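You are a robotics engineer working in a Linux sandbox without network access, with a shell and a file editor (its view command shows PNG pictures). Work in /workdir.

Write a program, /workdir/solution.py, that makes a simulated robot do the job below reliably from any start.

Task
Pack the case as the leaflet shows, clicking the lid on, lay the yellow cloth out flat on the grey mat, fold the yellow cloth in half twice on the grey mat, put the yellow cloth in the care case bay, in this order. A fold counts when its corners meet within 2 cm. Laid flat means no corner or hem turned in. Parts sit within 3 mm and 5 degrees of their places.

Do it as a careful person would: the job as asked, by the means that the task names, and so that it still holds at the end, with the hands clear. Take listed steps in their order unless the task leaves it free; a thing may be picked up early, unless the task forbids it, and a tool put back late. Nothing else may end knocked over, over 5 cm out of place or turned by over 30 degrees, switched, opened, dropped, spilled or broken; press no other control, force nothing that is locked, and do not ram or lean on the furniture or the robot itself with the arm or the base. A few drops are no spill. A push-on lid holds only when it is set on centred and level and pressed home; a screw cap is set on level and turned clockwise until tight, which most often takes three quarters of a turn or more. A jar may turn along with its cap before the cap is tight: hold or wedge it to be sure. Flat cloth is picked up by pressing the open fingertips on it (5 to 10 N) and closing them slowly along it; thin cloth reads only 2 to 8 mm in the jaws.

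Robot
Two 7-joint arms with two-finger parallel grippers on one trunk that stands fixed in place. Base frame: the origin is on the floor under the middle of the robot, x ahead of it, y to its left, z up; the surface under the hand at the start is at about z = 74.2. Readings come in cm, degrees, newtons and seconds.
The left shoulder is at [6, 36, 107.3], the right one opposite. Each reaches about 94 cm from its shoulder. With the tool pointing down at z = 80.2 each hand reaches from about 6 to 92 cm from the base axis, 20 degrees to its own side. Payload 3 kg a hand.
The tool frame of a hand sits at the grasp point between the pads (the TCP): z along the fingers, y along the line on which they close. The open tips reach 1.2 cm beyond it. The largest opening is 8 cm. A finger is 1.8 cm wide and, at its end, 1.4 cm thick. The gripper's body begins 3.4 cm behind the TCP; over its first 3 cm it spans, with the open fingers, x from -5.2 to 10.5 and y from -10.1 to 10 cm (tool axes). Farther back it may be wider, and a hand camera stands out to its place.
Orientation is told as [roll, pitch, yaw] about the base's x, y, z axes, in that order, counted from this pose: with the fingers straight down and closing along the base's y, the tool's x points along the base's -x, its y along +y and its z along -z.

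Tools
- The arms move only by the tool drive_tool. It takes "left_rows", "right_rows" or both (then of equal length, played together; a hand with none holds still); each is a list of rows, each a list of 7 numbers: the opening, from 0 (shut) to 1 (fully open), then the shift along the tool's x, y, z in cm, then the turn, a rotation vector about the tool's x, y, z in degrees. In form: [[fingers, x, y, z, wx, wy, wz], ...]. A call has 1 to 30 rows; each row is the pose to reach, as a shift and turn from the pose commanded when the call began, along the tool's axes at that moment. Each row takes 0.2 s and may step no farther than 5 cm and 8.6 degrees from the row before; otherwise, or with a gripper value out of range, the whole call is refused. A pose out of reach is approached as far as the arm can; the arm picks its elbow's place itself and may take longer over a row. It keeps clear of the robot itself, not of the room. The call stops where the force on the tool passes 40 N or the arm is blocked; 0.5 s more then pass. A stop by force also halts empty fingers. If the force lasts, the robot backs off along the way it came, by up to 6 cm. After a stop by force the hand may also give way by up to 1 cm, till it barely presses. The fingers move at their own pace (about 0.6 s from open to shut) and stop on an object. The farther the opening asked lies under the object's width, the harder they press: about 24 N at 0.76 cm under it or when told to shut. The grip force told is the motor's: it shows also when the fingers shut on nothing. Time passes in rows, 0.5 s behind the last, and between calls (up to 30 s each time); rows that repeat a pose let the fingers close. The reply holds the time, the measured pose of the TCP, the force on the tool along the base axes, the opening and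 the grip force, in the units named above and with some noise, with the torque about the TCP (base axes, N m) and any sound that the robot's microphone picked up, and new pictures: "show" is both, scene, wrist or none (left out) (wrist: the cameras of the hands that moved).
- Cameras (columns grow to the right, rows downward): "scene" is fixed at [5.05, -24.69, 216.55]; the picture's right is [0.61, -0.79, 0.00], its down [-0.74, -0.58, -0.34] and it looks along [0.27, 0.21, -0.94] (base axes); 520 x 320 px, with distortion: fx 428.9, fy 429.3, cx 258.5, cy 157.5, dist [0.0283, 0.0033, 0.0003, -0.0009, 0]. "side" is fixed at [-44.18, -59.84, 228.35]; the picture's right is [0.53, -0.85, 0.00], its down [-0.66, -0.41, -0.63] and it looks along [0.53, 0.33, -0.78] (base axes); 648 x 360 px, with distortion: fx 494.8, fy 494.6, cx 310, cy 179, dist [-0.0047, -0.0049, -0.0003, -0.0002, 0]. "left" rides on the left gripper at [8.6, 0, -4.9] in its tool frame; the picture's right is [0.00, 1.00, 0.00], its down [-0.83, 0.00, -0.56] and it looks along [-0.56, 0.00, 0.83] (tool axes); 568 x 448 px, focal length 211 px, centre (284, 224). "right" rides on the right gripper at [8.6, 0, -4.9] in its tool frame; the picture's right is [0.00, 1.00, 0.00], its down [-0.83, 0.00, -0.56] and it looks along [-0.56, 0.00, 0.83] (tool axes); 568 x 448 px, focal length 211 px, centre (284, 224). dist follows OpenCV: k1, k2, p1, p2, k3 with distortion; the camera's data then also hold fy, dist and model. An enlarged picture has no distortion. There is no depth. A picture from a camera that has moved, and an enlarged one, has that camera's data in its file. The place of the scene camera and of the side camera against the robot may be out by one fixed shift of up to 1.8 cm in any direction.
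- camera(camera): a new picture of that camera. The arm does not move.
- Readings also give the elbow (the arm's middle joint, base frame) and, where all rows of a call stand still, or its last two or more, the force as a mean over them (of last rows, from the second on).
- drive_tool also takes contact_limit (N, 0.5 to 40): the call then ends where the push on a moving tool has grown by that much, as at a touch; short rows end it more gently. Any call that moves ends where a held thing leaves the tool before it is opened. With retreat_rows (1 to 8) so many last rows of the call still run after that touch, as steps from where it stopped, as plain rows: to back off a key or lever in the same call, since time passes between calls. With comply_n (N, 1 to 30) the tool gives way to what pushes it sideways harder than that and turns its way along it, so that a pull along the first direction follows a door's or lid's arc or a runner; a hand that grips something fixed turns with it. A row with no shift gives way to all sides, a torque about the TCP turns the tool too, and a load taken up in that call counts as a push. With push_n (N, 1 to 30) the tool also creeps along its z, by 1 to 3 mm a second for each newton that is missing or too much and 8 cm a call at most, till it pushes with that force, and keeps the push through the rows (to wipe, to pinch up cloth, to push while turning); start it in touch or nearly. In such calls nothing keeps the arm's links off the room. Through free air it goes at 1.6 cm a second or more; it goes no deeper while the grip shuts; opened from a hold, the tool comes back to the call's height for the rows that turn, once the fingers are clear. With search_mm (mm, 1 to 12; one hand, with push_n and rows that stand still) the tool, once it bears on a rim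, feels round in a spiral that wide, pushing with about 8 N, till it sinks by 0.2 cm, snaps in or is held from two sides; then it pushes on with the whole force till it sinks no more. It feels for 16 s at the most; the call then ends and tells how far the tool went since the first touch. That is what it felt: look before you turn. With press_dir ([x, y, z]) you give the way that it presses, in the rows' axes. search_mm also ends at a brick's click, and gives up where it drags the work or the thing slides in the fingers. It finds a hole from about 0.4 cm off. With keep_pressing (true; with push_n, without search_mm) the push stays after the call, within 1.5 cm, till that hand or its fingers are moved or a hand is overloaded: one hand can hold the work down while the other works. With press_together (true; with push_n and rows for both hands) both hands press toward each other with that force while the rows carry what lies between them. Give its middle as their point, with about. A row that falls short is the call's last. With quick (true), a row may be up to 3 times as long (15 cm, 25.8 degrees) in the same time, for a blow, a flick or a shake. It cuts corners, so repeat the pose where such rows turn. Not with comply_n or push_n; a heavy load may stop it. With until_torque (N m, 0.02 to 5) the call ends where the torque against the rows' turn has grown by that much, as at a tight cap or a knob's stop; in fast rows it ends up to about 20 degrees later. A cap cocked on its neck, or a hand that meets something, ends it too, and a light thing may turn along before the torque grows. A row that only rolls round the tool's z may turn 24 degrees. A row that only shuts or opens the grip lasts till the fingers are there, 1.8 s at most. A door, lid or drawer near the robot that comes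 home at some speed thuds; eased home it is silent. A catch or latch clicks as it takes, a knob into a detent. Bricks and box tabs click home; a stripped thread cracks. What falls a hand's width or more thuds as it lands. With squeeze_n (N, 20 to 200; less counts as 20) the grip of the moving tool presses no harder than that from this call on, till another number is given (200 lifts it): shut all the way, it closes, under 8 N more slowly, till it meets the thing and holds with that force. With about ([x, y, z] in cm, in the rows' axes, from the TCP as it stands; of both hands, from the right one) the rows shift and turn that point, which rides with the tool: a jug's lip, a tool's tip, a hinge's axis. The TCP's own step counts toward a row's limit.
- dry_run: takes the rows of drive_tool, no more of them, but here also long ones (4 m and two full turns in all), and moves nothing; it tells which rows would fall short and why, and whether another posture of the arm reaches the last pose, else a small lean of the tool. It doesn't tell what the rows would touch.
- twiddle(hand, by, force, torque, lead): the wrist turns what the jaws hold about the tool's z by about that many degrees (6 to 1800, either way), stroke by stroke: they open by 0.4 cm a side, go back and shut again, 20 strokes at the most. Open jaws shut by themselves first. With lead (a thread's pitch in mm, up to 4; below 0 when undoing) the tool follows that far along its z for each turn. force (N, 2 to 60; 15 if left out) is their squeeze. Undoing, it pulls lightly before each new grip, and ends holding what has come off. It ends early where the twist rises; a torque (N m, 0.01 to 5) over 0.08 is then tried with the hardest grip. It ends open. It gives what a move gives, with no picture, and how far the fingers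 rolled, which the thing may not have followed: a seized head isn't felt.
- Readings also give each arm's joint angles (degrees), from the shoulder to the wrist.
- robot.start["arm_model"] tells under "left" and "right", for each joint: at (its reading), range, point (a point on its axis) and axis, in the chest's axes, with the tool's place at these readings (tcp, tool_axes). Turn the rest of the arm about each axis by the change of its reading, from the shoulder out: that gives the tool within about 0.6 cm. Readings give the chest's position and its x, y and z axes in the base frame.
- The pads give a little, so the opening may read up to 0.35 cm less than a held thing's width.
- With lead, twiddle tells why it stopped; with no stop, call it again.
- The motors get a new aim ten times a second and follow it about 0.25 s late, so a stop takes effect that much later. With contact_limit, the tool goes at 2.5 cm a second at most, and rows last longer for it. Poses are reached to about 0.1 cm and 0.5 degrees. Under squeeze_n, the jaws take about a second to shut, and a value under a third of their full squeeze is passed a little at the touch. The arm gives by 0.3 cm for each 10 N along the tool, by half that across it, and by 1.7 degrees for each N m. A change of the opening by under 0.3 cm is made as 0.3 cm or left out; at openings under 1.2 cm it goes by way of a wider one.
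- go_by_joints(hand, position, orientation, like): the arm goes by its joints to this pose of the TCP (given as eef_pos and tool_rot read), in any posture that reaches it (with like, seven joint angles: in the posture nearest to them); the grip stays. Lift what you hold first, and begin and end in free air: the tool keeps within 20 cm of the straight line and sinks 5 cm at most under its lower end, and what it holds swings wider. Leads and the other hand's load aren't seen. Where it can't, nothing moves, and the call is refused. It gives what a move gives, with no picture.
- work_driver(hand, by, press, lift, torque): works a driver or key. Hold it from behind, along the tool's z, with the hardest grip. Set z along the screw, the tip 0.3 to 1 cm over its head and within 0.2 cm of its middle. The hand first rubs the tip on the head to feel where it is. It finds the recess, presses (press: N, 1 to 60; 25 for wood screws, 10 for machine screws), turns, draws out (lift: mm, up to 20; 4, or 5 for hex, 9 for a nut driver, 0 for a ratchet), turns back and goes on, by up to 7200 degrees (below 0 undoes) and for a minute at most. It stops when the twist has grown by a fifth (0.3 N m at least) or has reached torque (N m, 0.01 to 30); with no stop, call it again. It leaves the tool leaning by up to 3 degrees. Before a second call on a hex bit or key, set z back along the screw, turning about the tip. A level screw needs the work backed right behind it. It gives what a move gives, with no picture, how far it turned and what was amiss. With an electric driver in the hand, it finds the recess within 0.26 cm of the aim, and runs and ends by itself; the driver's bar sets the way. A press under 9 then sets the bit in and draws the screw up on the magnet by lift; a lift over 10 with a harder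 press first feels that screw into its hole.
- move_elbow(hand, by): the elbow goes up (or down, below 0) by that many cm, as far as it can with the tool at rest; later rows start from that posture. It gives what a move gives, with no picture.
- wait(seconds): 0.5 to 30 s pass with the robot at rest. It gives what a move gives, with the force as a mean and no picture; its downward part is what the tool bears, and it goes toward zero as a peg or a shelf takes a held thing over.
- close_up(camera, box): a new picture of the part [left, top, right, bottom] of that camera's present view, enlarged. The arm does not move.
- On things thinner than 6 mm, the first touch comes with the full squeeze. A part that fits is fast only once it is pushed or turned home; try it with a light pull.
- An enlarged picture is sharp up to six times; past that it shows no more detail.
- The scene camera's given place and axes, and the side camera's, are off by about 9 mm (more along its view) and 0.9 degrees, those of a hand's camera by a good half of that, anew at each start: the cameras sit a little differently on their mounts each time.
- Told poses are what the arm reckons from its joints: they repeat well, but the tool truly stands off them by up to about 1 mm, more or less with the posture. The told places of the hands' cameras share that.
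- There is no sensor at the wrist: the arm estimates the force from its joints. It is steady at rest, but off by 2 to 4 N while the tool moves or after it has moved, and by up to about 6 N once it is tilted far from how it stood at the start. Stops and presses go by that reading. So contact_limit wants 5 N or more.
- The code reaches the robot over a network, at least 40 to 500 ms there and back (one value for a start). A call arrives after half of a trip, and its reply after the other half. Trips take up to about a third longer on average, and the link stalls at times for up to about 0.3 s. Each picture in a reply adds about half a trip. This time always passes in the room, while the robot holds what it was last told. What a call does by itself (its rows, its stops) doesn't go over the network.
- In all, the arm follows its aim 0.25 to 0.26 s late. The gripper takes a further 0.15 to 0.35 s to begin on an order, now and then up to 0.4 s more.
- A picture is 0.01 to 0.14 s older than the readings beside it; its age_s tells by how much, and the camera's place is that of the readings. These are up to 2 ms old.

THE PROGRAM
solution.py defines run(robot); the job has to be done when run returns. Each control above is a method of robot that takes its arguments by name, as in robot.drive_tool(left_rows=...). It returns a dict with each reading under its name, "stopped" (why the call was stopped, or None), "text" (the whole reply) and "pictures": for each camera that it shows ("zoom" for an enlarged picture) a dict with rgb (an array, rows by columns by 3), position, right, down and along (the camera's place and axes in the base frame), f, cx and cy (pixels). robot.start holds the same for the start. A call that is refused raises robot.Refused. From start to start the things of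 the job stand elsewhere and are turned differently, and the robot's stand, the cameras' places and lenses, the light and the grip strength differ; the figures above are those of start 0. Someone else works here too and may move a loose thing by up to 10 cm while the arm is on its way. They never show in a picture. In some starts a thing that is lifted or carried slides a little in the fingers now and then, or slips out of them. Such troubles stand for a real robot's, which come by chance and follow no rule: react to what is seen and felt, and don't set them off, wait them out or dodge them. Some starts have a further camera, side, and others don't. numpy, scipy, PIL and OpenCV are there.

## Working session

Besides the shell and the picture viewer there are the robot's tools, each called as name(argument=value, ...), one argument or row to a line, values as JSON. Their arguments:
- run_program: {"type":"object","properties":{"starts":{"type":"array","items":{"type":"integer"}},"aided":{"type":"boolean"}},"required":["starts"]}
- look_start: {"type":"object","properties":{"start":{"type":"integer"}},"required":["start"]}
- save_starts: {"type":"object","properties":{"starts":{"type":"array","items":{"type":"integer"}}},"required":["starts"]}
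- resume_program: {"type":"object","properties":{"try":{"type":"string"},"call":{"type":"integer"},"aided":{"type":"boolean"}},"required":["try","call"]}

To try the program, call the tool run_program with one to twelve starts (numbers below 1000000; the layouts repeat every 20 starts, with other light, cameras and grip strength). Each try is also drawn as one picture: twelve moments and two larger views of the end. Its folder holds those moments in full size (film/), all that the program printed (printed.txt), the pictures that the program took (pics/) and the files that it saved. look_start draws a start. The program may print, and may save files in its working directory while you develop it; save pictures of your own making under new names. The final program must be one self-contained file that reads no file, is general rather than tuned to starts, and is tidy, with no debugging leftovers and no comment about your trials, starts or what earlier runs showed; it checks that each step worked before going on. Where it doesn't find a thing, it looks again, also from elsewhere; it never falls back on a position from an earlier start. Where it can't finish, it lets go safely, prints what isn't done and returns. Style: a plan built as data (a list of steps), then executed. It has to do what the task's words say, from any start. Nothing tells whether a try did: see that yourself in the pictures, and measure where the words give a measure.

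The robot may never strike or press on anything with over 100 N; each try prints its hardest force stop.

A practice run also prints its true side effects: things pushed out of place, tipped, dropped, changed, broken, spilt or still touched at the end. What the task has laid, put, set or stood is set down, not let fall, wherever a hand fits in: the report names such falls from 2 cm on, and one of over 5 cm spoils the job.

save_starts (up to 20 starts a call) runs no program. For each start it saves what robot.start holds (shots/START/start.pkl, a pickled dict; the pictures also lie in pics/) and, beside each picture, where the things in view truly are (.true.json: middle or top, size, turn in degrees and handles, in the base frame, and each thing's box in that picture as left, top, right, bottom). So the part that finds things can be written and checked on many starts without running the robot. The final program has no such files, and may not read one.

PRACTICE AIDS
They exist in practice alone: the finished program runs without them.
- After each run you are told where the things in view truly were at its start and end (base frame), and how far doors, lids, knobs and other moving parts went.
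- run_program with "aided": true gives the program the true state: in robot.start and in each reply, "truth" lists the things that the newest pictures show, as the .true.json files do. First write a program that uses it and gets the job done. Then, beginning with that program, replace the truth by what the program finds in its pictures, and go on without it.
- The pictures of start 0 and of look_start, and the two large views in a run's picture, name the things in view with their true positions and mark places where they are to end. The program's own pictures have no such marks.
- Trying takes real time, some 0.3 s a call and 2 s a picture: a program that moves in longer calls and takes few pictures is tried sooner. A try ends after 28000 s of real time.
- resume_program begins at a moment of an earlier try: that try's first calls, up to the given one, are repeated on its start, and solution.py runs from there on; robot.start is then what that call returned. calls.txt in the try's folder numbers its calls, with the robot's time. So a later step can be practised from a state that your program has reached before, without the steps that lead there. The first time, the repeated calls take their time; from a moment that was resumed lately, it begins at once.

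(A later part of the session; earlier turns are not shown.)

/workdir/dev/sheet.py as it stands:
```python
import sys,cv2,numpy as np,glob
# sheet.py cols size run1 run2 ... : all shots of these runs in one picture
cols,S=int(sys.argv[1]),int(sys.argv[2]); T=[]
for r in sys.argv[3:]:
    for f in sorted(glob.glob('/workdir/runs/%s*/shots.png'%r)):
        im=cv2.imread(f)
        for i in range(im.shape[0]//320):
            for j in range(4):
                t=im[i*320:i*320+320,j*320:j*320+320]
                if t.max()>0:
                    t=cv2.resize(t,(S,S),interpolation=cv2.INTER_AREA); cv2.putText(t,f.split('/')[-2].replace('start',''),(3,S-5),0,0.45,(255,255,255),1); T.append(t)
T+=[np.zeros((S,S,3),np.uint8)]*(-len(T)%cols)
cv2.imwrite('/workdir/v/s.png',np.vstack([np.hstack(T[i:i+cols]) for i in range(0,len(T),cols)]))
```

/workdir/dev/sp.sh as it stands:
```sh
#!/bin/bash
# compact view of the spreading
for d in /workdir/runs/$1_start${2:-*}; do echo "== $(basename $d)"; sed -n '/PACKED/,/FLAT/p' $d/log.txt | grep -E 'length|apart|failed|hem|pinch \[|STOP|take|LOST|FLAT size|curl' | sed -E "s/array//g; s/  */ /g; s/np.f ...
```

View /workdir/v/s.png

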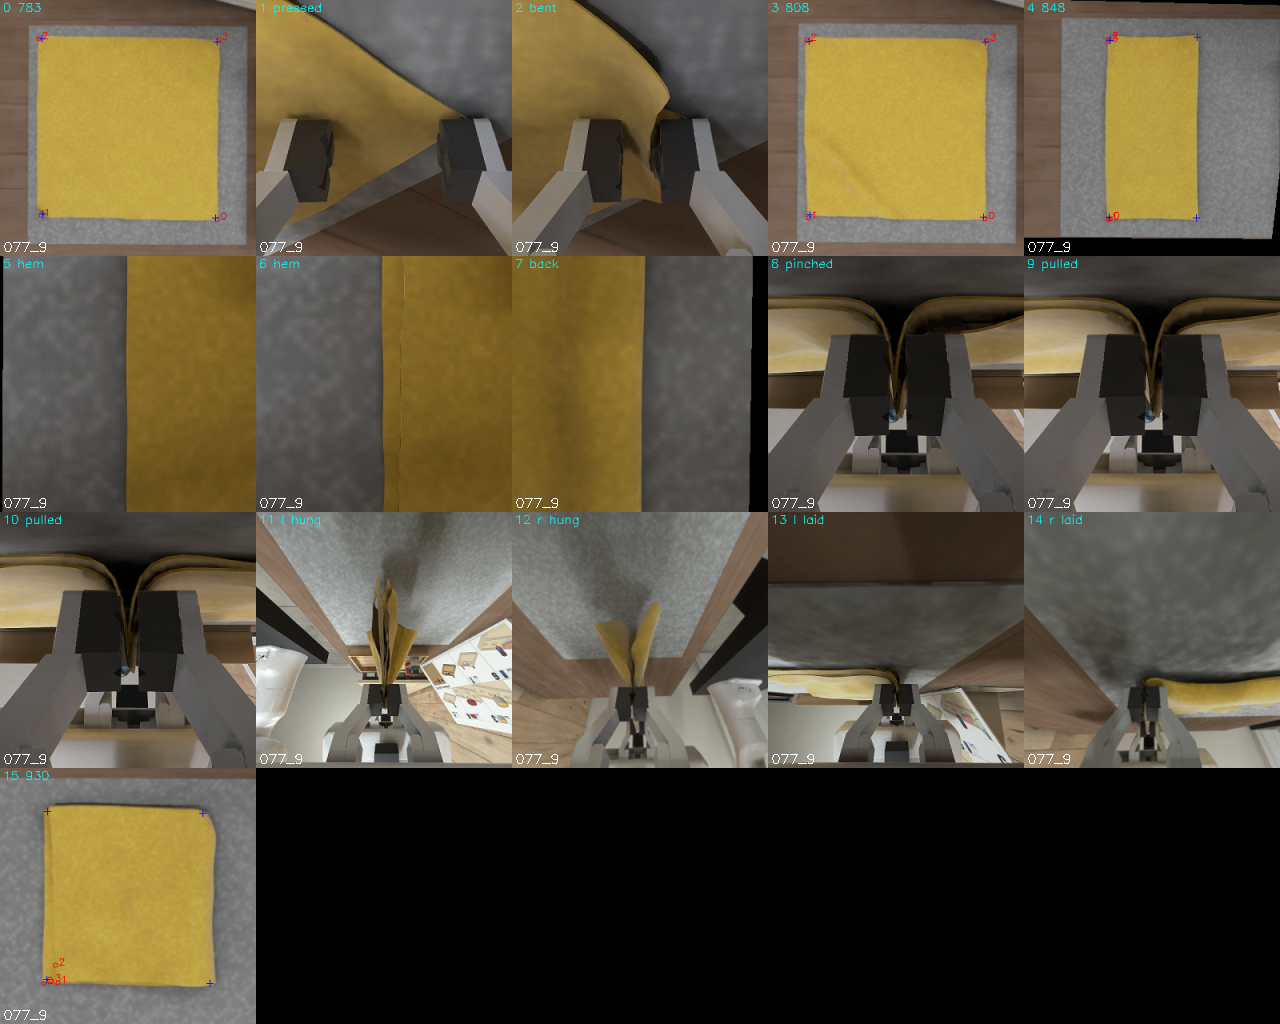

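```bash
cd /workdir; dev/sp.sh 069 | cut -c1-1300; python3 dev/sheet.py 10 160 069_start0 069_start6 069_start11 069_start14 069_start16
```

```text
== 069_start0
 hem 3.23 8.06 0.3 0 0| L-90 c2 0.3=0.0| L-180 c2 0.2=0.2| len 32.39| R90 c0 5.6=0.09| apart 26.54| R90 c0 10.4| STOPheld=0.36| hem 1.35 3.53 0.56 0 0| L0 c0 0.1=0.23| len 25.11| L-90 c2 0.4=0.18| len 31.4| R90 c0 4.1=0.22| apart 21.89| R90 c1 0.1=0.18| hem 4.1 3.35 0.75 0 0| L-90 c0 0.4=0.0| CLOTH LOST L 38.89 -11.19 76.1| L180 c0 0.8=0.22| len 32.41| R90 c2 5.5| STOPheld=0.47| apart 20.5| FAIL| hem 3.55 4.84 0.37 0 0| L90 c2 11.1=0.32| L-90 c1 3.9=0.25| len 23.1|
== 069_start11
 hem 4.09 7.76 0.26 0 0| L90 c3 0.2=0.23| len 29.12| R90 c1 5.7=0.21| apart 23.64| R90 c0 0.2=0.23| STOPheld| lost105| FAIL| hem 6.01 2.37 0.41 0 0| L-90 c3 3.1=0.21| len 24.01| L-90 c1 3.6=0.29| len 30.82| R90 c3 5.8=0.21| apart 21.18| R90 c0 0.2=0.0| R-180 c0 0.6=0.23| STOPheld| hem 9.36 9.91 0.29 0 0| L-90 c2 5.6=0.38| len 20.33| L-90 c1 0.3=0.27| len 26.36| L-90 c3 2.5=0.21| len 29.54| R90 c1 5.4| STOParm| STOParm| STOParm| STOParm| STOParm=0.0| lost85| R-180 c1 5.4| STOParm=0.17| apart 19.76| FAIL|
== 069_start12
 hem 4.93 3.08 0.3 0 0| L-90 c2 0.5=0.18| len 28.14| L-90 c0 2.2=0.21| len 28.66| L-90 c2 0.4=0.18| len 32.53| R90 c0 5.4=0.0| R-180 c0 5.5=0.44| apart 24.26| R90 c1 0.2=0.21| hem 2.13 2.44 0.96 0 0| hem 2.13 2.28 0.99 1 0| hem 0.92 1.31 1.0 2 0| curl 0.18 0.74 0.28 0.95| FLAT|
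== 069_start13
 hem 3.66 2.96 0.29 0 0| L90 c3 3.1=0.2| len 26.67| L-90 c1 2.7=0.28| len 30.28| R90 c3 6.6| STOPheld=0.23| apart 23.83| R90 c2 0.2=0.0| R-180 c2 1.5=0.2| hem 3.98 1.83 0.77 0 0| L-90 c3 0.4=0.2| len 31.02| R90 c1 5.3=0.2| apart 24.54| R90 c0 0.2=0.0| CLOTH LOST R 54.65 1.36 76.2| R-180 c0 0.2=0.17| hem 1.37 3.75 0.95 0 0| hem 1.21 2.42 0.98 1 0| hem 0.89 2.01 0.99 2 0| hem 0.9 1.54 0.99 3 0| hem 0.75 1.34 1.0 4 0| hem 1.16 1.08 1.0 5 0| L-90 c3 0.3=0.2| R90 c0 1.5=0.17|
== 069_start14
 hem 4.1 2.79 0.27 0 0| L-90 c2 0.3=0.0| L-180 c2 1.0=0.18| len 32.58| R90 c0 5.4=0.22| apart 21.84| R90 c1 0.5=0.22| hem 3.1 6.16 0.47 0 0| L-180 c1 0.2=0.18| len 31.68| R90 c1 3.7=0.22| apart 21.85| R90 c2 0.3=0.0| R-180 c2 0.7=0.22| hem 4.62 3.49 0.64 0 0| L-90 c1 0.1=0.18| len 34.5| R90 c3 5.6=0.22| apart 25.74| R90 c0 0.2=0.0| R-180 c0 0.1=0.18| hem 1.27 4.03 0.89 0 0| hem 0.58 3.16 0.92 1 0|
== 069_start15
 hem 4.87 4.13 0.21 0 0| L-90 c2 0.2=0.19| STOParm| STOParm| STOParm| len 32.96| R90 c1 5.7=0.23| apart 23.63| R90 c2 0.2=0.02| CLOTH LOST R 58.61 2.21 76.| R-180 c2 1.2=0.21| STOParm| STOParm| STOParm| STOParm| STOParm| STOParm| hem 3.79 2.29 0.84 0 0| hem 0.55 2.24 0.98 1 0| hem 0.25 1.01 1.0 2 0| curl 0.1 0.38 0.76 0.34| FLAT|
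== 069_start16
 hem 2.49 3.55 0.23 0 0| L-90 c2 0.3=0.0| L-180 c2 2.3=0.21| len 24.18| L-90 c1 6.1| STOPheld=0.22| len 29.41| R90 c2 5.6| STOPheld=0.13| apart 23.46| R90 c3 0.3=0.19| hem 3.33 4.01 0.78 0 0| L-90 c2 0.4=0.0| L-180 c2 0.5=0.18| len 31.14| R90 c0 5.5=0.19| apart 21.48| R90 c3 0.4=0.18| hem 5.71 2.09 0.66 0 0| L-90 c0 0.3=0.0| CLOTH LOST L 49.74 -12.83 75.9| L-180 c0 0.2=0.19| len 30.69| R90 c2 5.3| STOParm| STOParm| STOParm=0.0| lost91| R-180 c2 5.3=0.22| apart 21.34| R90 c3 0.4=0.21|
== 069_start17
 hem 3.61 7.55 0.31 0 0| L-90 c2 0.2=0.0| L-180 c2 0.5=0.19| len 31.47| R90 c0 5.6=0.26| apart 20.61| FAIL| hem 2.19 8.13 0.44 0 0| L-90 c1 0.3=0.19| len 32.67| R90 c3 5.8=0.22| apart 26.43| R90 c0 0.2=0.0| R-180 c0 0.1=0.22| hem 2.9 2.31 0.9 0 0| hem 2.72 3.21 0.93 1 0| hem 3.47 1.59 0.98 2 0| hem 3.19 0.91 0.99 3 0| hem 5.39 0.82 0.98 4 0| hem 5.12 0.71 0.99 5 0| L-90 c1 0.4=0.22| R90 c0 1.8=0.0| R-180 c0 1.9=0.22| hem 2.22 2.54 0.93 0 1| hem 2.42 2.69 0.96 1 1| hem 2.55 0.85 1.0 2 1| hem 2.39 0.88 0.99 3 1|
== 069_start18
 hem 3.12 3.04 0.3 0 0| L-90 c2 0.2=0.17| len 33.24| R90 c0 5.8=0.23| apart 23.86| R90 c3 0.4=0.21| hem 0.91 5.18 0.93 0 0| hem 0.35 2.54 0.99 1 0| hem 0.28 2.67 0.9 2 0| curl 0.12 0.8 0.42 0.34| FLAT|
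== 069_start19
 hem 2.12 4.69 0.18 0 0| L-90 c0 6.1=0.31| len 24.75| L-90 c2 0.3=0.0| L0 c2 0.2=0.18| len 16.11| L-90 c0 0.9=0.11| len 33.76| R90 c2 5.2=0.0| R-180 c2 5.2=0.22| apart 26.52| R90 c1 0.1=0.2| hem 0.71 2.67 0.86 0 0| hem 0.52 1.07 0.99 1 0| curl 0.3 0.73 0.33 0.48| FLAT|
== 069_start6
 hem 4.13 8.3 0.29 0 0| L-90 c2 0.5=0.18| len 33.41| R90 c0 5.6=0.44| apart 24.76| R90 c1 0.4=0.23| hem 2.95 4.93 0.46 0 0| L-90 c2 0.4=0.18| len 33.1| R90 c0 5.2=0.0| R-180 c0 4.9=0.18| apart 22.66| R90 c1 5.0=0.21| hem 7.05 3.52 0.59 0 0| L-90 c0 0.3=0.0| L-180 c0 0.1=0.21| len 30.99| R90 c2 5.4=0.31| apart 20.63| FAIL| hem 3.46 1.74 0.48 0 0| L-90 c2 0.3=0.08| len 42.94| R90 c2 5.6=0.23| apart 43.12| R90 c0 0.1=0.21|
== 069_start7
 hem 4.23 7.94 0.27 0 0| L-90 c2 0.2=0.0| L-180 c2 0.2=0.21| len 31.76| R90 c0 6.0=0.06| R-180 c0 5.8=0.21| apart 23.05| R90 c1 0.3=0.19| hem 6.71 4.98 0.66 0 0| L-90 c0 0.4=0.0| L-180 c0 0.7=0.22| len 33.16| R90 c2 5.4=0.0| R-180 c2 6.0=0.22| apart 22.84| R90 c3 0.2=0.21| hem 2.42 3.32 0.84 0 0| hem 0.74 2.72 0.87 1 0| hem 0.61 1.59 0.99 2 0| curl 0.44 0.8 0.15 0.52| FLAT|
```

View /workdir/v/s.png

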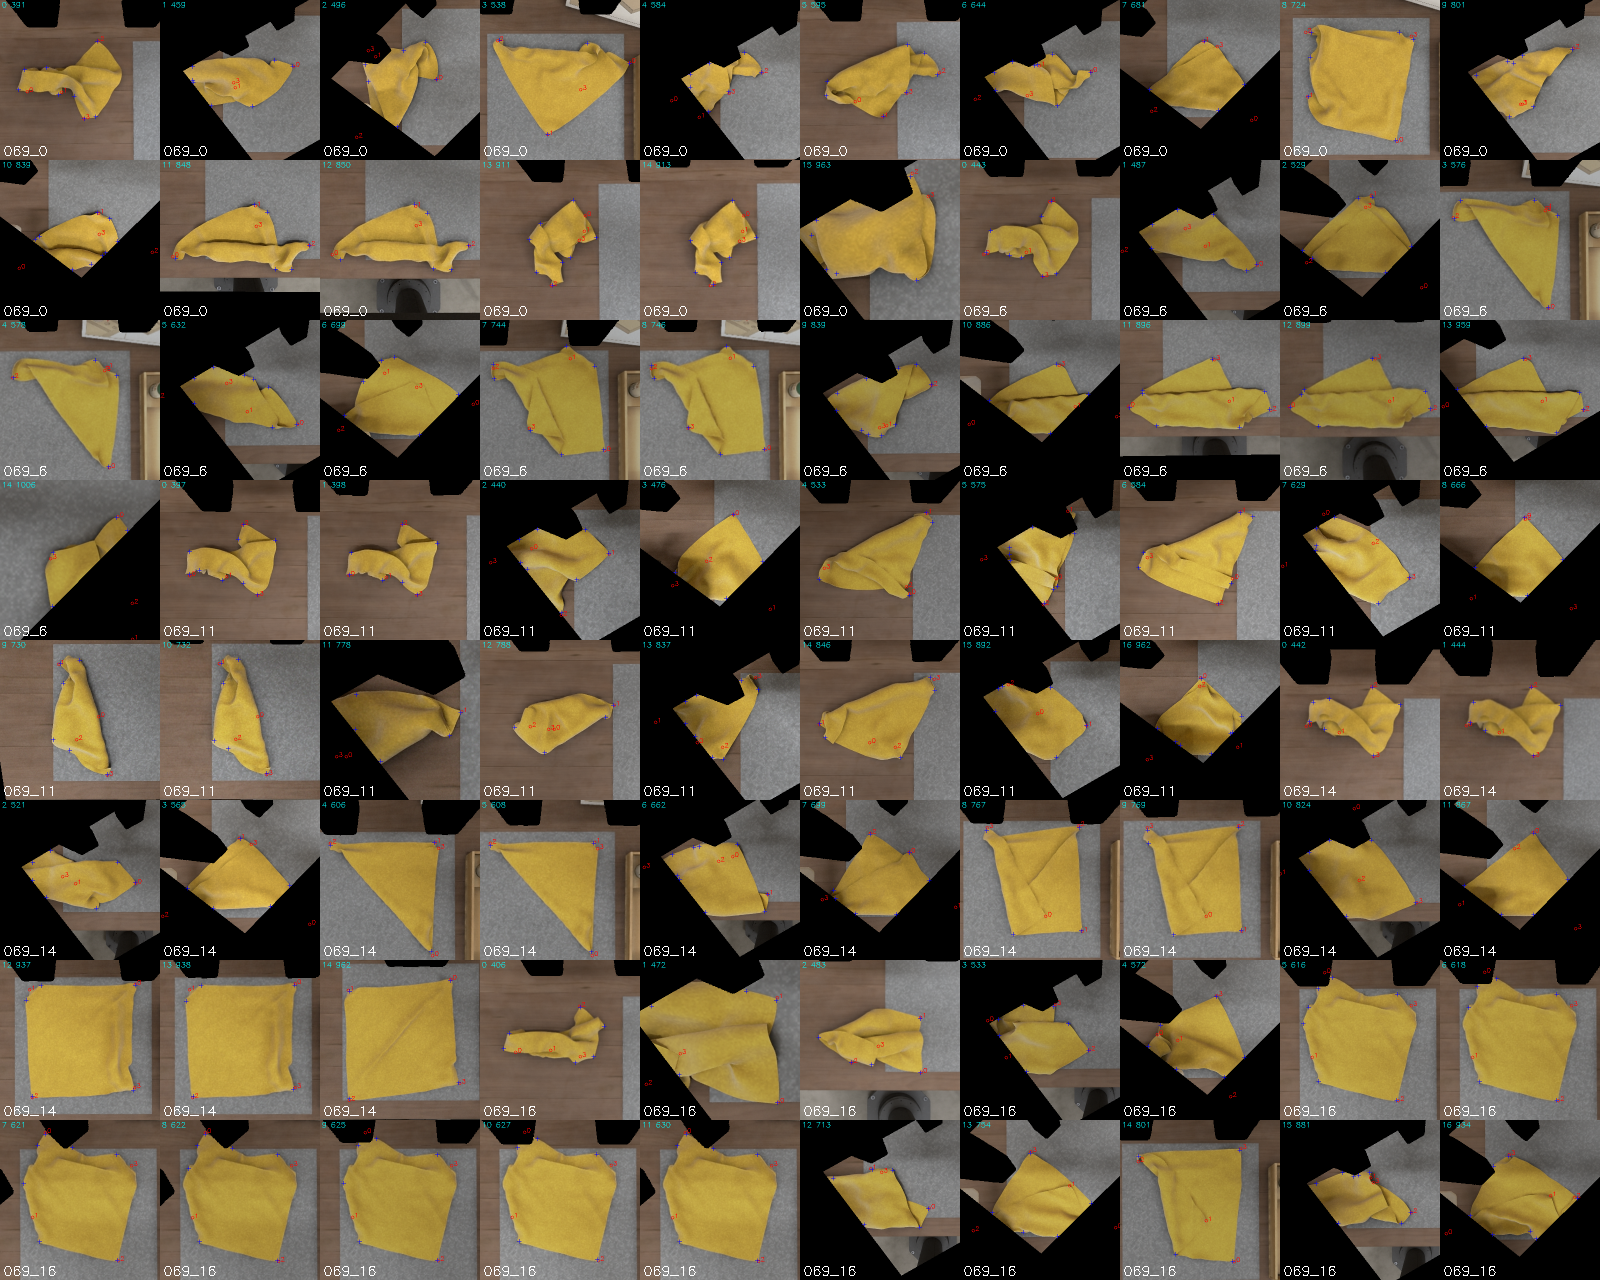

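```bash
cd /workdir; for s in 11 15 16; do echo == $s; grep -v "look " runs/069_start$s/log.txt | grep -B3 -A1 'other arm' | sed "s/array//g; s/  */ /g; s/np.float64//g" | cut -c1-210 | awk '!/other arm/ || !seen[int($1/12)]++'; done | head -60; grep -h 'STOP' runs/069_start*/log.txt | grep -v 'other arm' | cut -c12-130 | sed 's/row [0-9]*/row N/' | sort | uniq -c | sort -rn | head
```

```text
== 11
 892.9 1836 trailing [47.38 -9.92] 116.35 0.36 true 1 0.3
 892.9 1836 length 29.54
 892.9 1836 take right 90.0 true 1 5.4
 894.8 1840 STOP right hand out of reach, approached as far as the arm can row 4 (row 4: the arm would meet the other arm; short by 1.2 cm and 4.0 degrees)
 894.8 1840 untwist right hand out of reach, approached as far as the arm can [0.0, 20.0, 33.0, 124.6, -14.5, 43.0, 22.4]
 904.1 1858 STOP right hand out of reach, approached as far as the arm can row 11 (row 11: the arm would meet the other arm; short by 1.1 cm and 0.0 degrees)
 907.5 1865 STOP right hand out of reach, approached as far as the arm can row 1 (row 1: the arm would meet the robot's body; short by 0.0 cm and 0.0 degrees)
--
 915.5 1878 pinched [[50.3,2.9,-0.1],[47.3,-10.2,1.7],[57.2,8.4,2.5],[49.0,20.2,4.9]] 0.53 4.9 {}
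 915.5 1878 CLOTH LOST {'right'} [([51.55, -6.3 , 85.66])]
 917.0 1880 take right -180.0 true 1 5.4
 918.6 1883 STOP right hand out of reach, approached as far as the arm can row 2 (row 2: the arm would meet the other arm; short by 0.2 cm and 7.0 degrees)
 918.6 1883 untwist right hand out of reach, approached as far as the arm can [39.6, 16.2, -6.4, 128.6, 3.3, 35.4, 12.5]
== 15
 321.8 425 press ('l', ([ 74.7 , 18.47, -84.7 , 0. ]), ([ 0.04, -0.08, 0.23]), (4.0))
 333.4 471 pinch [('left', 0.19)]
 333.4 471 pinched [[62.0,30.8,-0.1],[62.9,23.6,-0.1],[79.3,19.0,-0.1],[74.7,18.8,0.9]] 0.21 5.3 {23:4.7}
 341.1 494 STOP left hand out of reach, approached as far as the arm can row 19 (row 19: the arm would meet the other arm; short by 0.7 cm and 1.0 degrees)
 344.2 501 hung [[45.0,-20.7,17.7],[50.6,-20.4,5.8],[52.4,-10.6,19.7],[50.0,-16.8,42.5]] 0.16 44.3 {}
--
 426.3 742 pinched [[41.0,-4.9,0.1],[45.2,-17.5,0.2],[62.2,2.7,2.6],[40.5,14.5,1.5]] 0.53 3.4 {}
 433.6 768 hung [[35.9,1.0,3.2],[36.9,-21.6,7.1],[43.0,-22.3,31.2],[38.7,4.2,29.7]] 0.23 31.6 {}
 433.6 768 [(0.19, ([ 0.2, 14.7, -0.2])), (0.19, ([ 0.4, -15.9, 0.2]))]
 439.3 786 STOP stopped in row 17 (left hand): the arm was blocked (forearm on the other arm); the commanded pose is now the m None
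 456.7 821 spread [[39.7,3.7,0.1],[43.4,-21.4,2.1],[70.0,-22.1,0.1],[68.4,4.8,0.1]] 0.85 4.9 {}
--
 579.1 1014 hung [[41.3,4.8,4.0],[41.3,3.2,4.1],[71.0,4.6,3.9],[70.5,5.5,4.5]] 0.07 18.8 {01:1.6,23:1.2}
 579.1 1014 [(0.21, ([ 1. , -0.1, 1.5])), (0.23, ([ 0. , -1.9, -0.2]))]
 585.4 1031 laid [[41.3,1.9,0.1],[41.3,1.7,0.1],[71.2,1.5,0.1],[70.9,1.6,0.1]] 0.5 2.8 {01:0.2,23:0.3}
 588.9 1036 STOP left hand out of reach, approached as far as the arm can row 1 (row 1: the arm would meet the other arm; short by 2.7 cm and 0.0 degrees)
 592.6 1039 STRIP size [29.82 15. ] area 440.91 sides [29.49 14.13 29.52 14.28] flaw [0.23 0.14 0.43 0.25] bend [0.2 0.11 0.64 0.22] [[41.3, -12.7], [70.8, -12.9], [70.9, 1.2], [41.4, 1.5]]
== 16
 881.1 1815 trailing [46.95 -2.38] 95.54 0.32 true 2 0.3
 881.1 1815 length 30.69
 881.1 1815 take right 90.0 true 2 5.3
 883.3 1823 STOP right hand out of reach, approached as far as the arm can row 4 (row 4: the arm would meet the other arm; short by 0.6 cm and 2.0 degrees)
 885.6 1830 STOP right hand out of reach, approached as far as the arm can row 1 (row 1: the arm would meet the robot's body; short by 0.0 cm and 0.0 degrees)
      5      STOP stopped in row N (right hand): the held thing left the tool; the commanded pose is now the measured one None
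      4      STOP close stopped in row N (right hand): the held thing left the tool; the commanded pose is now the measured one
      2      STOP stopped in row N (left hand): the held thing left the tool; the commanded pose is now the measured one None
      2      STOP right hand out of reach, approached as far as the arm can row N (row 1: the arm would meet the robot's body; 
      1      STOP stopped in row N (right hand): the force on the tool passed its limit at 40 N (the readings are from after t
      1      STOP stopped in row N (right hand): it sank and bears again, or is held from two sides; the commanded pose is now 
      1      STOP close stopped in row N (left hand): the held thing left the tool; the commanded pose is now the measured one
```

```bash
cd /workdir && wc -l src/*.py dev/*.py && cat src/s00_head.py src/s10_geom.py
```

```text
    20 src/s00_head.py
   236 src/s10_geom.py
   288 src/s20_parts.py
   129 src/s30_cloth.py
   186 src/s40_rig.py
   160 src/s45_bench.py
   433 src/s50_pack.py
   174 src/s60_cloth_hands.py
   260 src/s70_spread.py
   120 src/s80_fold.py
    25 dev/base0.py
    78 dev/base1.py
    10 dev/c1.py
    14 dev/c2.py
     7 dev/c3.py
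    29 dev/c4.py
    22 dev/c5.py
    21 dev/c6.py
    49 dev/c7.py
    21 dev/c8.py
    15 dev/c9.py
   108 dev/chead.py
    13 dev/chead2.py
   217 dev/chead_old.py
    46 dev/devhead.py
    23 dev/full.py
    17 dev/lib.py
    13 dev/sheet.py
    13 dev/t_cal.py
    31 dev/t_case.py
    30 dev/t_col.py
    13 dev/t_held.py
    27 dev/t_hem.py
    15 dev/t_holes.py
    23 dev/t_holes2.py
     6 dev/t_ly.py
    23 dev/t_ly2.py
    12 dev/t_ly3.py
     9 dev/t_near.py
    24 dev/t_parts.py
    16 dev/t_side.py
    17 dev/t_tin.py
     7 dev/t_tin2.py
     8 dev/t_v.py
    20 dev/t_wax.py
    12 dev/tops.py
    34 dev/util.py
    16 dev/x_dbg.py
    17 dev/x_lie.py
    10 dev/x_pack.py
  3117 total
"""Pack a care case, then lay out, fold and stow its cloth, with two arms.

All lengths are in cm and all angles in degrees, in the robot's base frame.
The hand cameras are calibrated on the mat first; everything else is found in their pictures.
"""
from dataclasses import dataclass

import cv2
import numpy as np
from scipy import ndimage, optimize
from scipy.spatial.transform import Rotation

HANDS = ("left", "right")
UP = np.array([0.0, 0.0, 1.0])


class Trouble(Exception):
    """A step cannot be completed."""


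# ---------------------------------------------------------------- geometry and pictures

def unit(v):
    v = np.asarray(v, float)
    return v / max(np.linalg.norm(v), 1e-9)


def heading(degrees):
    return np.array([np.cos(np.radians(degrees)), np.sin(np.radians(degrees))])


def bearing(v):
    return float(np.degrees(np.arctan2(v[1], v[0])))


def wrap(degrees, period=360.0):
    return (degrees + period / 2) % period - period / 2


def left_of(v):
    return np.array([-v[1], v[0]])


def at(xy, z):
    """Points of the plane lifted to height z."""
    xy = np.asarray(xy, float)[..., :2]
    return np.concatenate([xy, np.broadcast_to(np.asarray(z, float)[..., None], xy.shape[:-1] + (1,))], -1)


def turn(vector_degrees):
    return Rotation.from_rotvec(np.asarray(vector_degrees, float), degrees=True).as_matrix()


def attitude(yaw=0.0, pitch=0.0, roll=0.0):
    """Tool axes (as columns) for the robot's roll, pitch and yaw; all zero is fingers down."""
    return Rotation.from_euler("xyz", [roll, pitch, yaw], degrees=True).as_matrix() @ np.diag([-1.0, 1.0, -1.0])


@dataclass
class Frame:
    """A place and a direction on the table."""
    origin: np.ndarray
    yaw: float

    def world(self, ahead, left):
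        return self.origin + np.multiply.outer(ahead, heading(self.yaw)) + np.multiply.outer(left, heading(self.yaw + 90))

    def local(self, xy):
        d = np.asarray(xy, float)[..., :2] - self.origin
        return np.stack([d @ heading(self.yaw), d @ heading(self.yaw + 90)], -1)


class Picture:
    """A hand camera's picture.

    `mount` corrects the told camera pose by a shift and a turn in camera axes.
    `grey` is the mat's colour in this camera and sets the white balance.
    """

    def __init__(self, data, mount=np.zeros(6), grey=np.full(3, 120.0)):
        self.rgb = np.asarray(data["rgb"], np.float32) * (120 / grey).astype(np.float32)
        self.f, self.centre = float(data["f"]), np.array([data["cx"], data["cy"]], float) - 0.5
        self.told_position = np.array(data["position"], float)
        self.told_axes = np.array([data["right"], data["down"], data["along"]], float).T
        self.remount(mount)

    def remount(self, mount):
        self.position = self.told_position + self.told_axes @ mount[:3]
        self.axes = self.told_axes @ turn(mount[3:])
        return self

    def pixels(self, points):
        d = (np.asarray(points, float) - self.position) @ self.axes
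        return self.centre + self.f * d[..., :2] / np.maximum(d[..., 2:], 1e-3)

    def on_plane(self, pixels, z):
        d = at((np.asarray(pixels, float) - self.centre) / self.f, 1.0) @ self.axes.T
        return (self.position + d * ((z - self.position[2]) / d[..., 2])[..., None])[..., :2]

    def colours(self, points, image=None):
        """What the picture shows at these points in space; NaN outside it."""
        image = self.rgb if image is None else image
        uv = self.pixels(points).astype(np.float32)
        flat = uv.reshape(-1, 2)
        rows = np.resize(flat, (-(-len(flat) // 1024), 1024, 2))
        out = cv2.remap(image, rows, None, cv2.INTER_LINEAR, borderMode=cv2.BORDER_REPLICATE)
        out = out.reshape((-1,) + image.shape[2:])[:len(flat)]
        out[((flat < 0) | (flat > np.array(image.shape[1::-1]) - 1)).any(1)] = np.nan
        return out.reshape(uv.shape[:-1] + image.shape[2:])

    def hide(self, corners, margin):
        """Blanks the convex solid with these corners, widened by `margin` degrees."""
        mask = np.zeros(self.rgb.shape[:2], np.uint8)
        hull = cv2.convexHull(np.clip(self.pixels(corners), -2e4, 2e4).round().astype(np.int32))
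        cv2.fillConvexPoly(mask, hull, 1)
        cv2.polylines(mask, [hull], True, 1, 1 + int(2 * self.f * np.radians(margin)))
        self.rgb[mask > 0] = np.nan

    def tones(self):
        """Per pixel, as logarithms: brightness against the mat, red against green, blue against green."""
        red, green, blue = np.moveaxis(np.log(blurred(self.rgb, 0.7) / 120 + 0.04), -1, 0)
        return np.dstack([green, red - green, blue - green])


class Grid:
    """A square patch of the table as an image: rows run along x, columns along y."""

    def __init__(self, centre, half, density):
        self.density, self.size = density, int(round(2 * half * density))
        self.corner = np.asarray(centre, float)[:2] - (self.size - 1) / 2 / density

    def places(self, cells=None):
        if cells is None:
            cells = np.stack(np.meshgrid(np.arange(self.size), np.arange(self.size), indexing="ij"), -1)
        return self.corner + np.asarray(cells, float) / self.density

    def cells(self, xy):
        return (np.asarray(xy, float)[..., :2] - self.corner) * self.density

    def view(self, picture, z, image=None):
        return picture.colours(at(self.places(), z), image)


def box_corners(xs, ys, zs):
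    return np.array([(x, y, z) for x in xs for y in ys for z in zs], float)


def blurred(image, sigma):
    return cv2.GaussianBlur(image, (0, 0), sigma)


def warmth(rgb):
    """Red against blue, whatever the brightness: low on grey, high on wood."""
    return (rgb[..., 0] - rgb[..., 2]) / (rgb[..., 0] + rgb[..., 2] + 10)


def peak(score):
    """The place of the highest score, to a fraction of a cell."""
    cell = np.array(np.unravel_index(np.argmax(score), score.shape))
    place = cell.astype(float)
    for axis, step in enumerate(np.eye(2, dtype=int)):
        if 0 < cell[axis] < score.shape[axis] - 1:
            a, b, c = score[tuple(cell - step)], score[tuple(cell)], score[tuple(cell + step)]
            place[axis] += np.clip(0.5 * (a - c) / min(a - 2 * b + c, -1e-9), -0.5, 0.5)
    return place, float(score[tuple(cell)])


def find_rectangle(contrast, grid, length, width, yaws):
    """The rectangle that is high in `contrast` within and low just outside, with its weakest side's step."""
    contrast = np.nan_to_num(contrast, nan=float(np.nanmedian(contrast))).astype(np.float32)
    stencil = Grid((0, 0), np.hypot(length, width) / 2 + 2.5, grid.density)
    stencil.size |= 1
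    offsets = stencil.places() - stencil.places().mean((0, 1))
    best = (-np.inf, None, 0.0)
    for yaw in yaws:
        local = Frame(np.zeros(2), yaw).local(offsets)
        sides = []
        for axis, sign in ((0, 1), (0, -1), (1, 1), (1, -1)):
            out = sign * local[..., axis] - (length, width)[axis] / 2
            kernel = -out * np.exp(-out ** 2 / 1.2) * (np.abs(local[..., 1 - axis]) < (width, length)[axis] / 2)
            kernel = np.where(kernel > 0, kernel / kernel[kernel > 0].sum(), -kernel / kernel[kernel < 0].sum())
            sides.append(cv2.filter2D(contrast, -1, kernel.astype(np.float32), borderType=cv2.BORDER_REPLICATE))
        cell, score = peak(np.mean(sides, 0) + np.min(sides, 0))
        if score > best[0]:
            weakest = float(np.min(sides, 0)[tuple(np.round(cell).astype(int))])
            best = (score, Frame(grid.places(cell), float(yaw)), weakest)
    return best[1], best[2]


# ---------------------------------------------------------------- the mat and the camera mounts

MAT_SIDE = 36.0
MAT_THICKNESS = 0.2


def find_mat(picture, z):
    grid = Grid(picture.position, 60, 2.5)
    grey = -np.clip(warmth(grid.view(picture, z)), -0.3, 0.35)
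    mat, _ = find_rectangle(grey, grid, MAT_SIDE, MAT_SIDE, np.arange(-44, 46, 3))
    mat, step = find_rectangle(grey, grid, MAT_SIDE, MAT_SIDE, mat.yaw + np.arange(-2, 2.1, 0.5))
    return mat if step > 0.04 else None


def mat_landmarks(pictures, mat, z):
    """Spots of the mat's grain that are seen in several pictures: (spot, picture, pixel) triples."""
    grid = Grid(mat.origin, 24, 6)
    patch, reach = 15, 24
    grains = []
    for picture in pictures:
        grey = np.log(picture.rgb.mean(2) + 10)
        view = grid.view(picture, z, grey)
        view = np.nan_to_num(view, nan=float(np.nanmean(view)))
        grains.append(np.clip(blurred(view, 0.8) - blurred(view, 4), -0.06, 0.06))
    sightings, spots = [], 0
    for first, grain in enumerate(grains):
        for ahead in np.arange(-14, 14.1, 4.6):
            for left in np.arange(-14, 14.1, 4.6):
                r, c = np.round(grid.cells(mat.world(ahead, left))).astype(int)
                sample = grain[r - patch:r + patch + 1, c - patch:c + patch + 1]
                if min(r, c) < patch + reach or sample.std() < 0.003:
                    continue
                seen = [(first, np.array([r, c], float))]
                for other in range(first + 1, len(grains)):
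                    area = grains[other][r - patch - reach:r + patch + reach + 1, c - patch - reach:c + patch + reach + 1]
                    cell, likeness = peak(cv2.matchTemplate(area, sample, cv2.TM_CCOEFF_NORMED))
                    if likeness > 0.6:
                        seen.append((other, cell + [r - reach, c - reach]))
                if len(seen) > 1:
                    sightings += [(spots, i, pictures[i].pixels(at(grid.places(cell), z))) for i, cell in seen]
                    spots += 1
    return sightings


def calibrate(pictures, mat, z):
    """The mount correction of one camera under which its pictures of the mat agree, and the error left."""
    mount, error = np.zeros(6), np.inf
    for _ in range(2):
        sightings = mat_landmarks([p.remount(mount) for p in pictures], mat, z)
        if len(sightings) < 60:
            return mount, np.inf
        spot, shown_in, pixel = (np.array(column) for column in zip(*sightings))
        origin = np.unique(spot, return_index=True)[1][spot]
        later = origin != np.arange(len(spot))

        def gaps(trial):
            places = np.zeros((len(spot), 2))
            for i, picture in enumerate(pictures):
                places[shown_in == i] = picture.remount(trial).on_plane(pixel[shown_in == i], z)
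            return (places - places[origin])[later].ravel()

        for scale in (0.5, 0.05):
            mount = optimize.least_squares(lambda m: np.r_[gaps(m), 0.03 * m], mount, loss="cauchy", f_scale=scale).x
        error = float(np.median(np.abs(gaps(mount))))
    return mount, error
```

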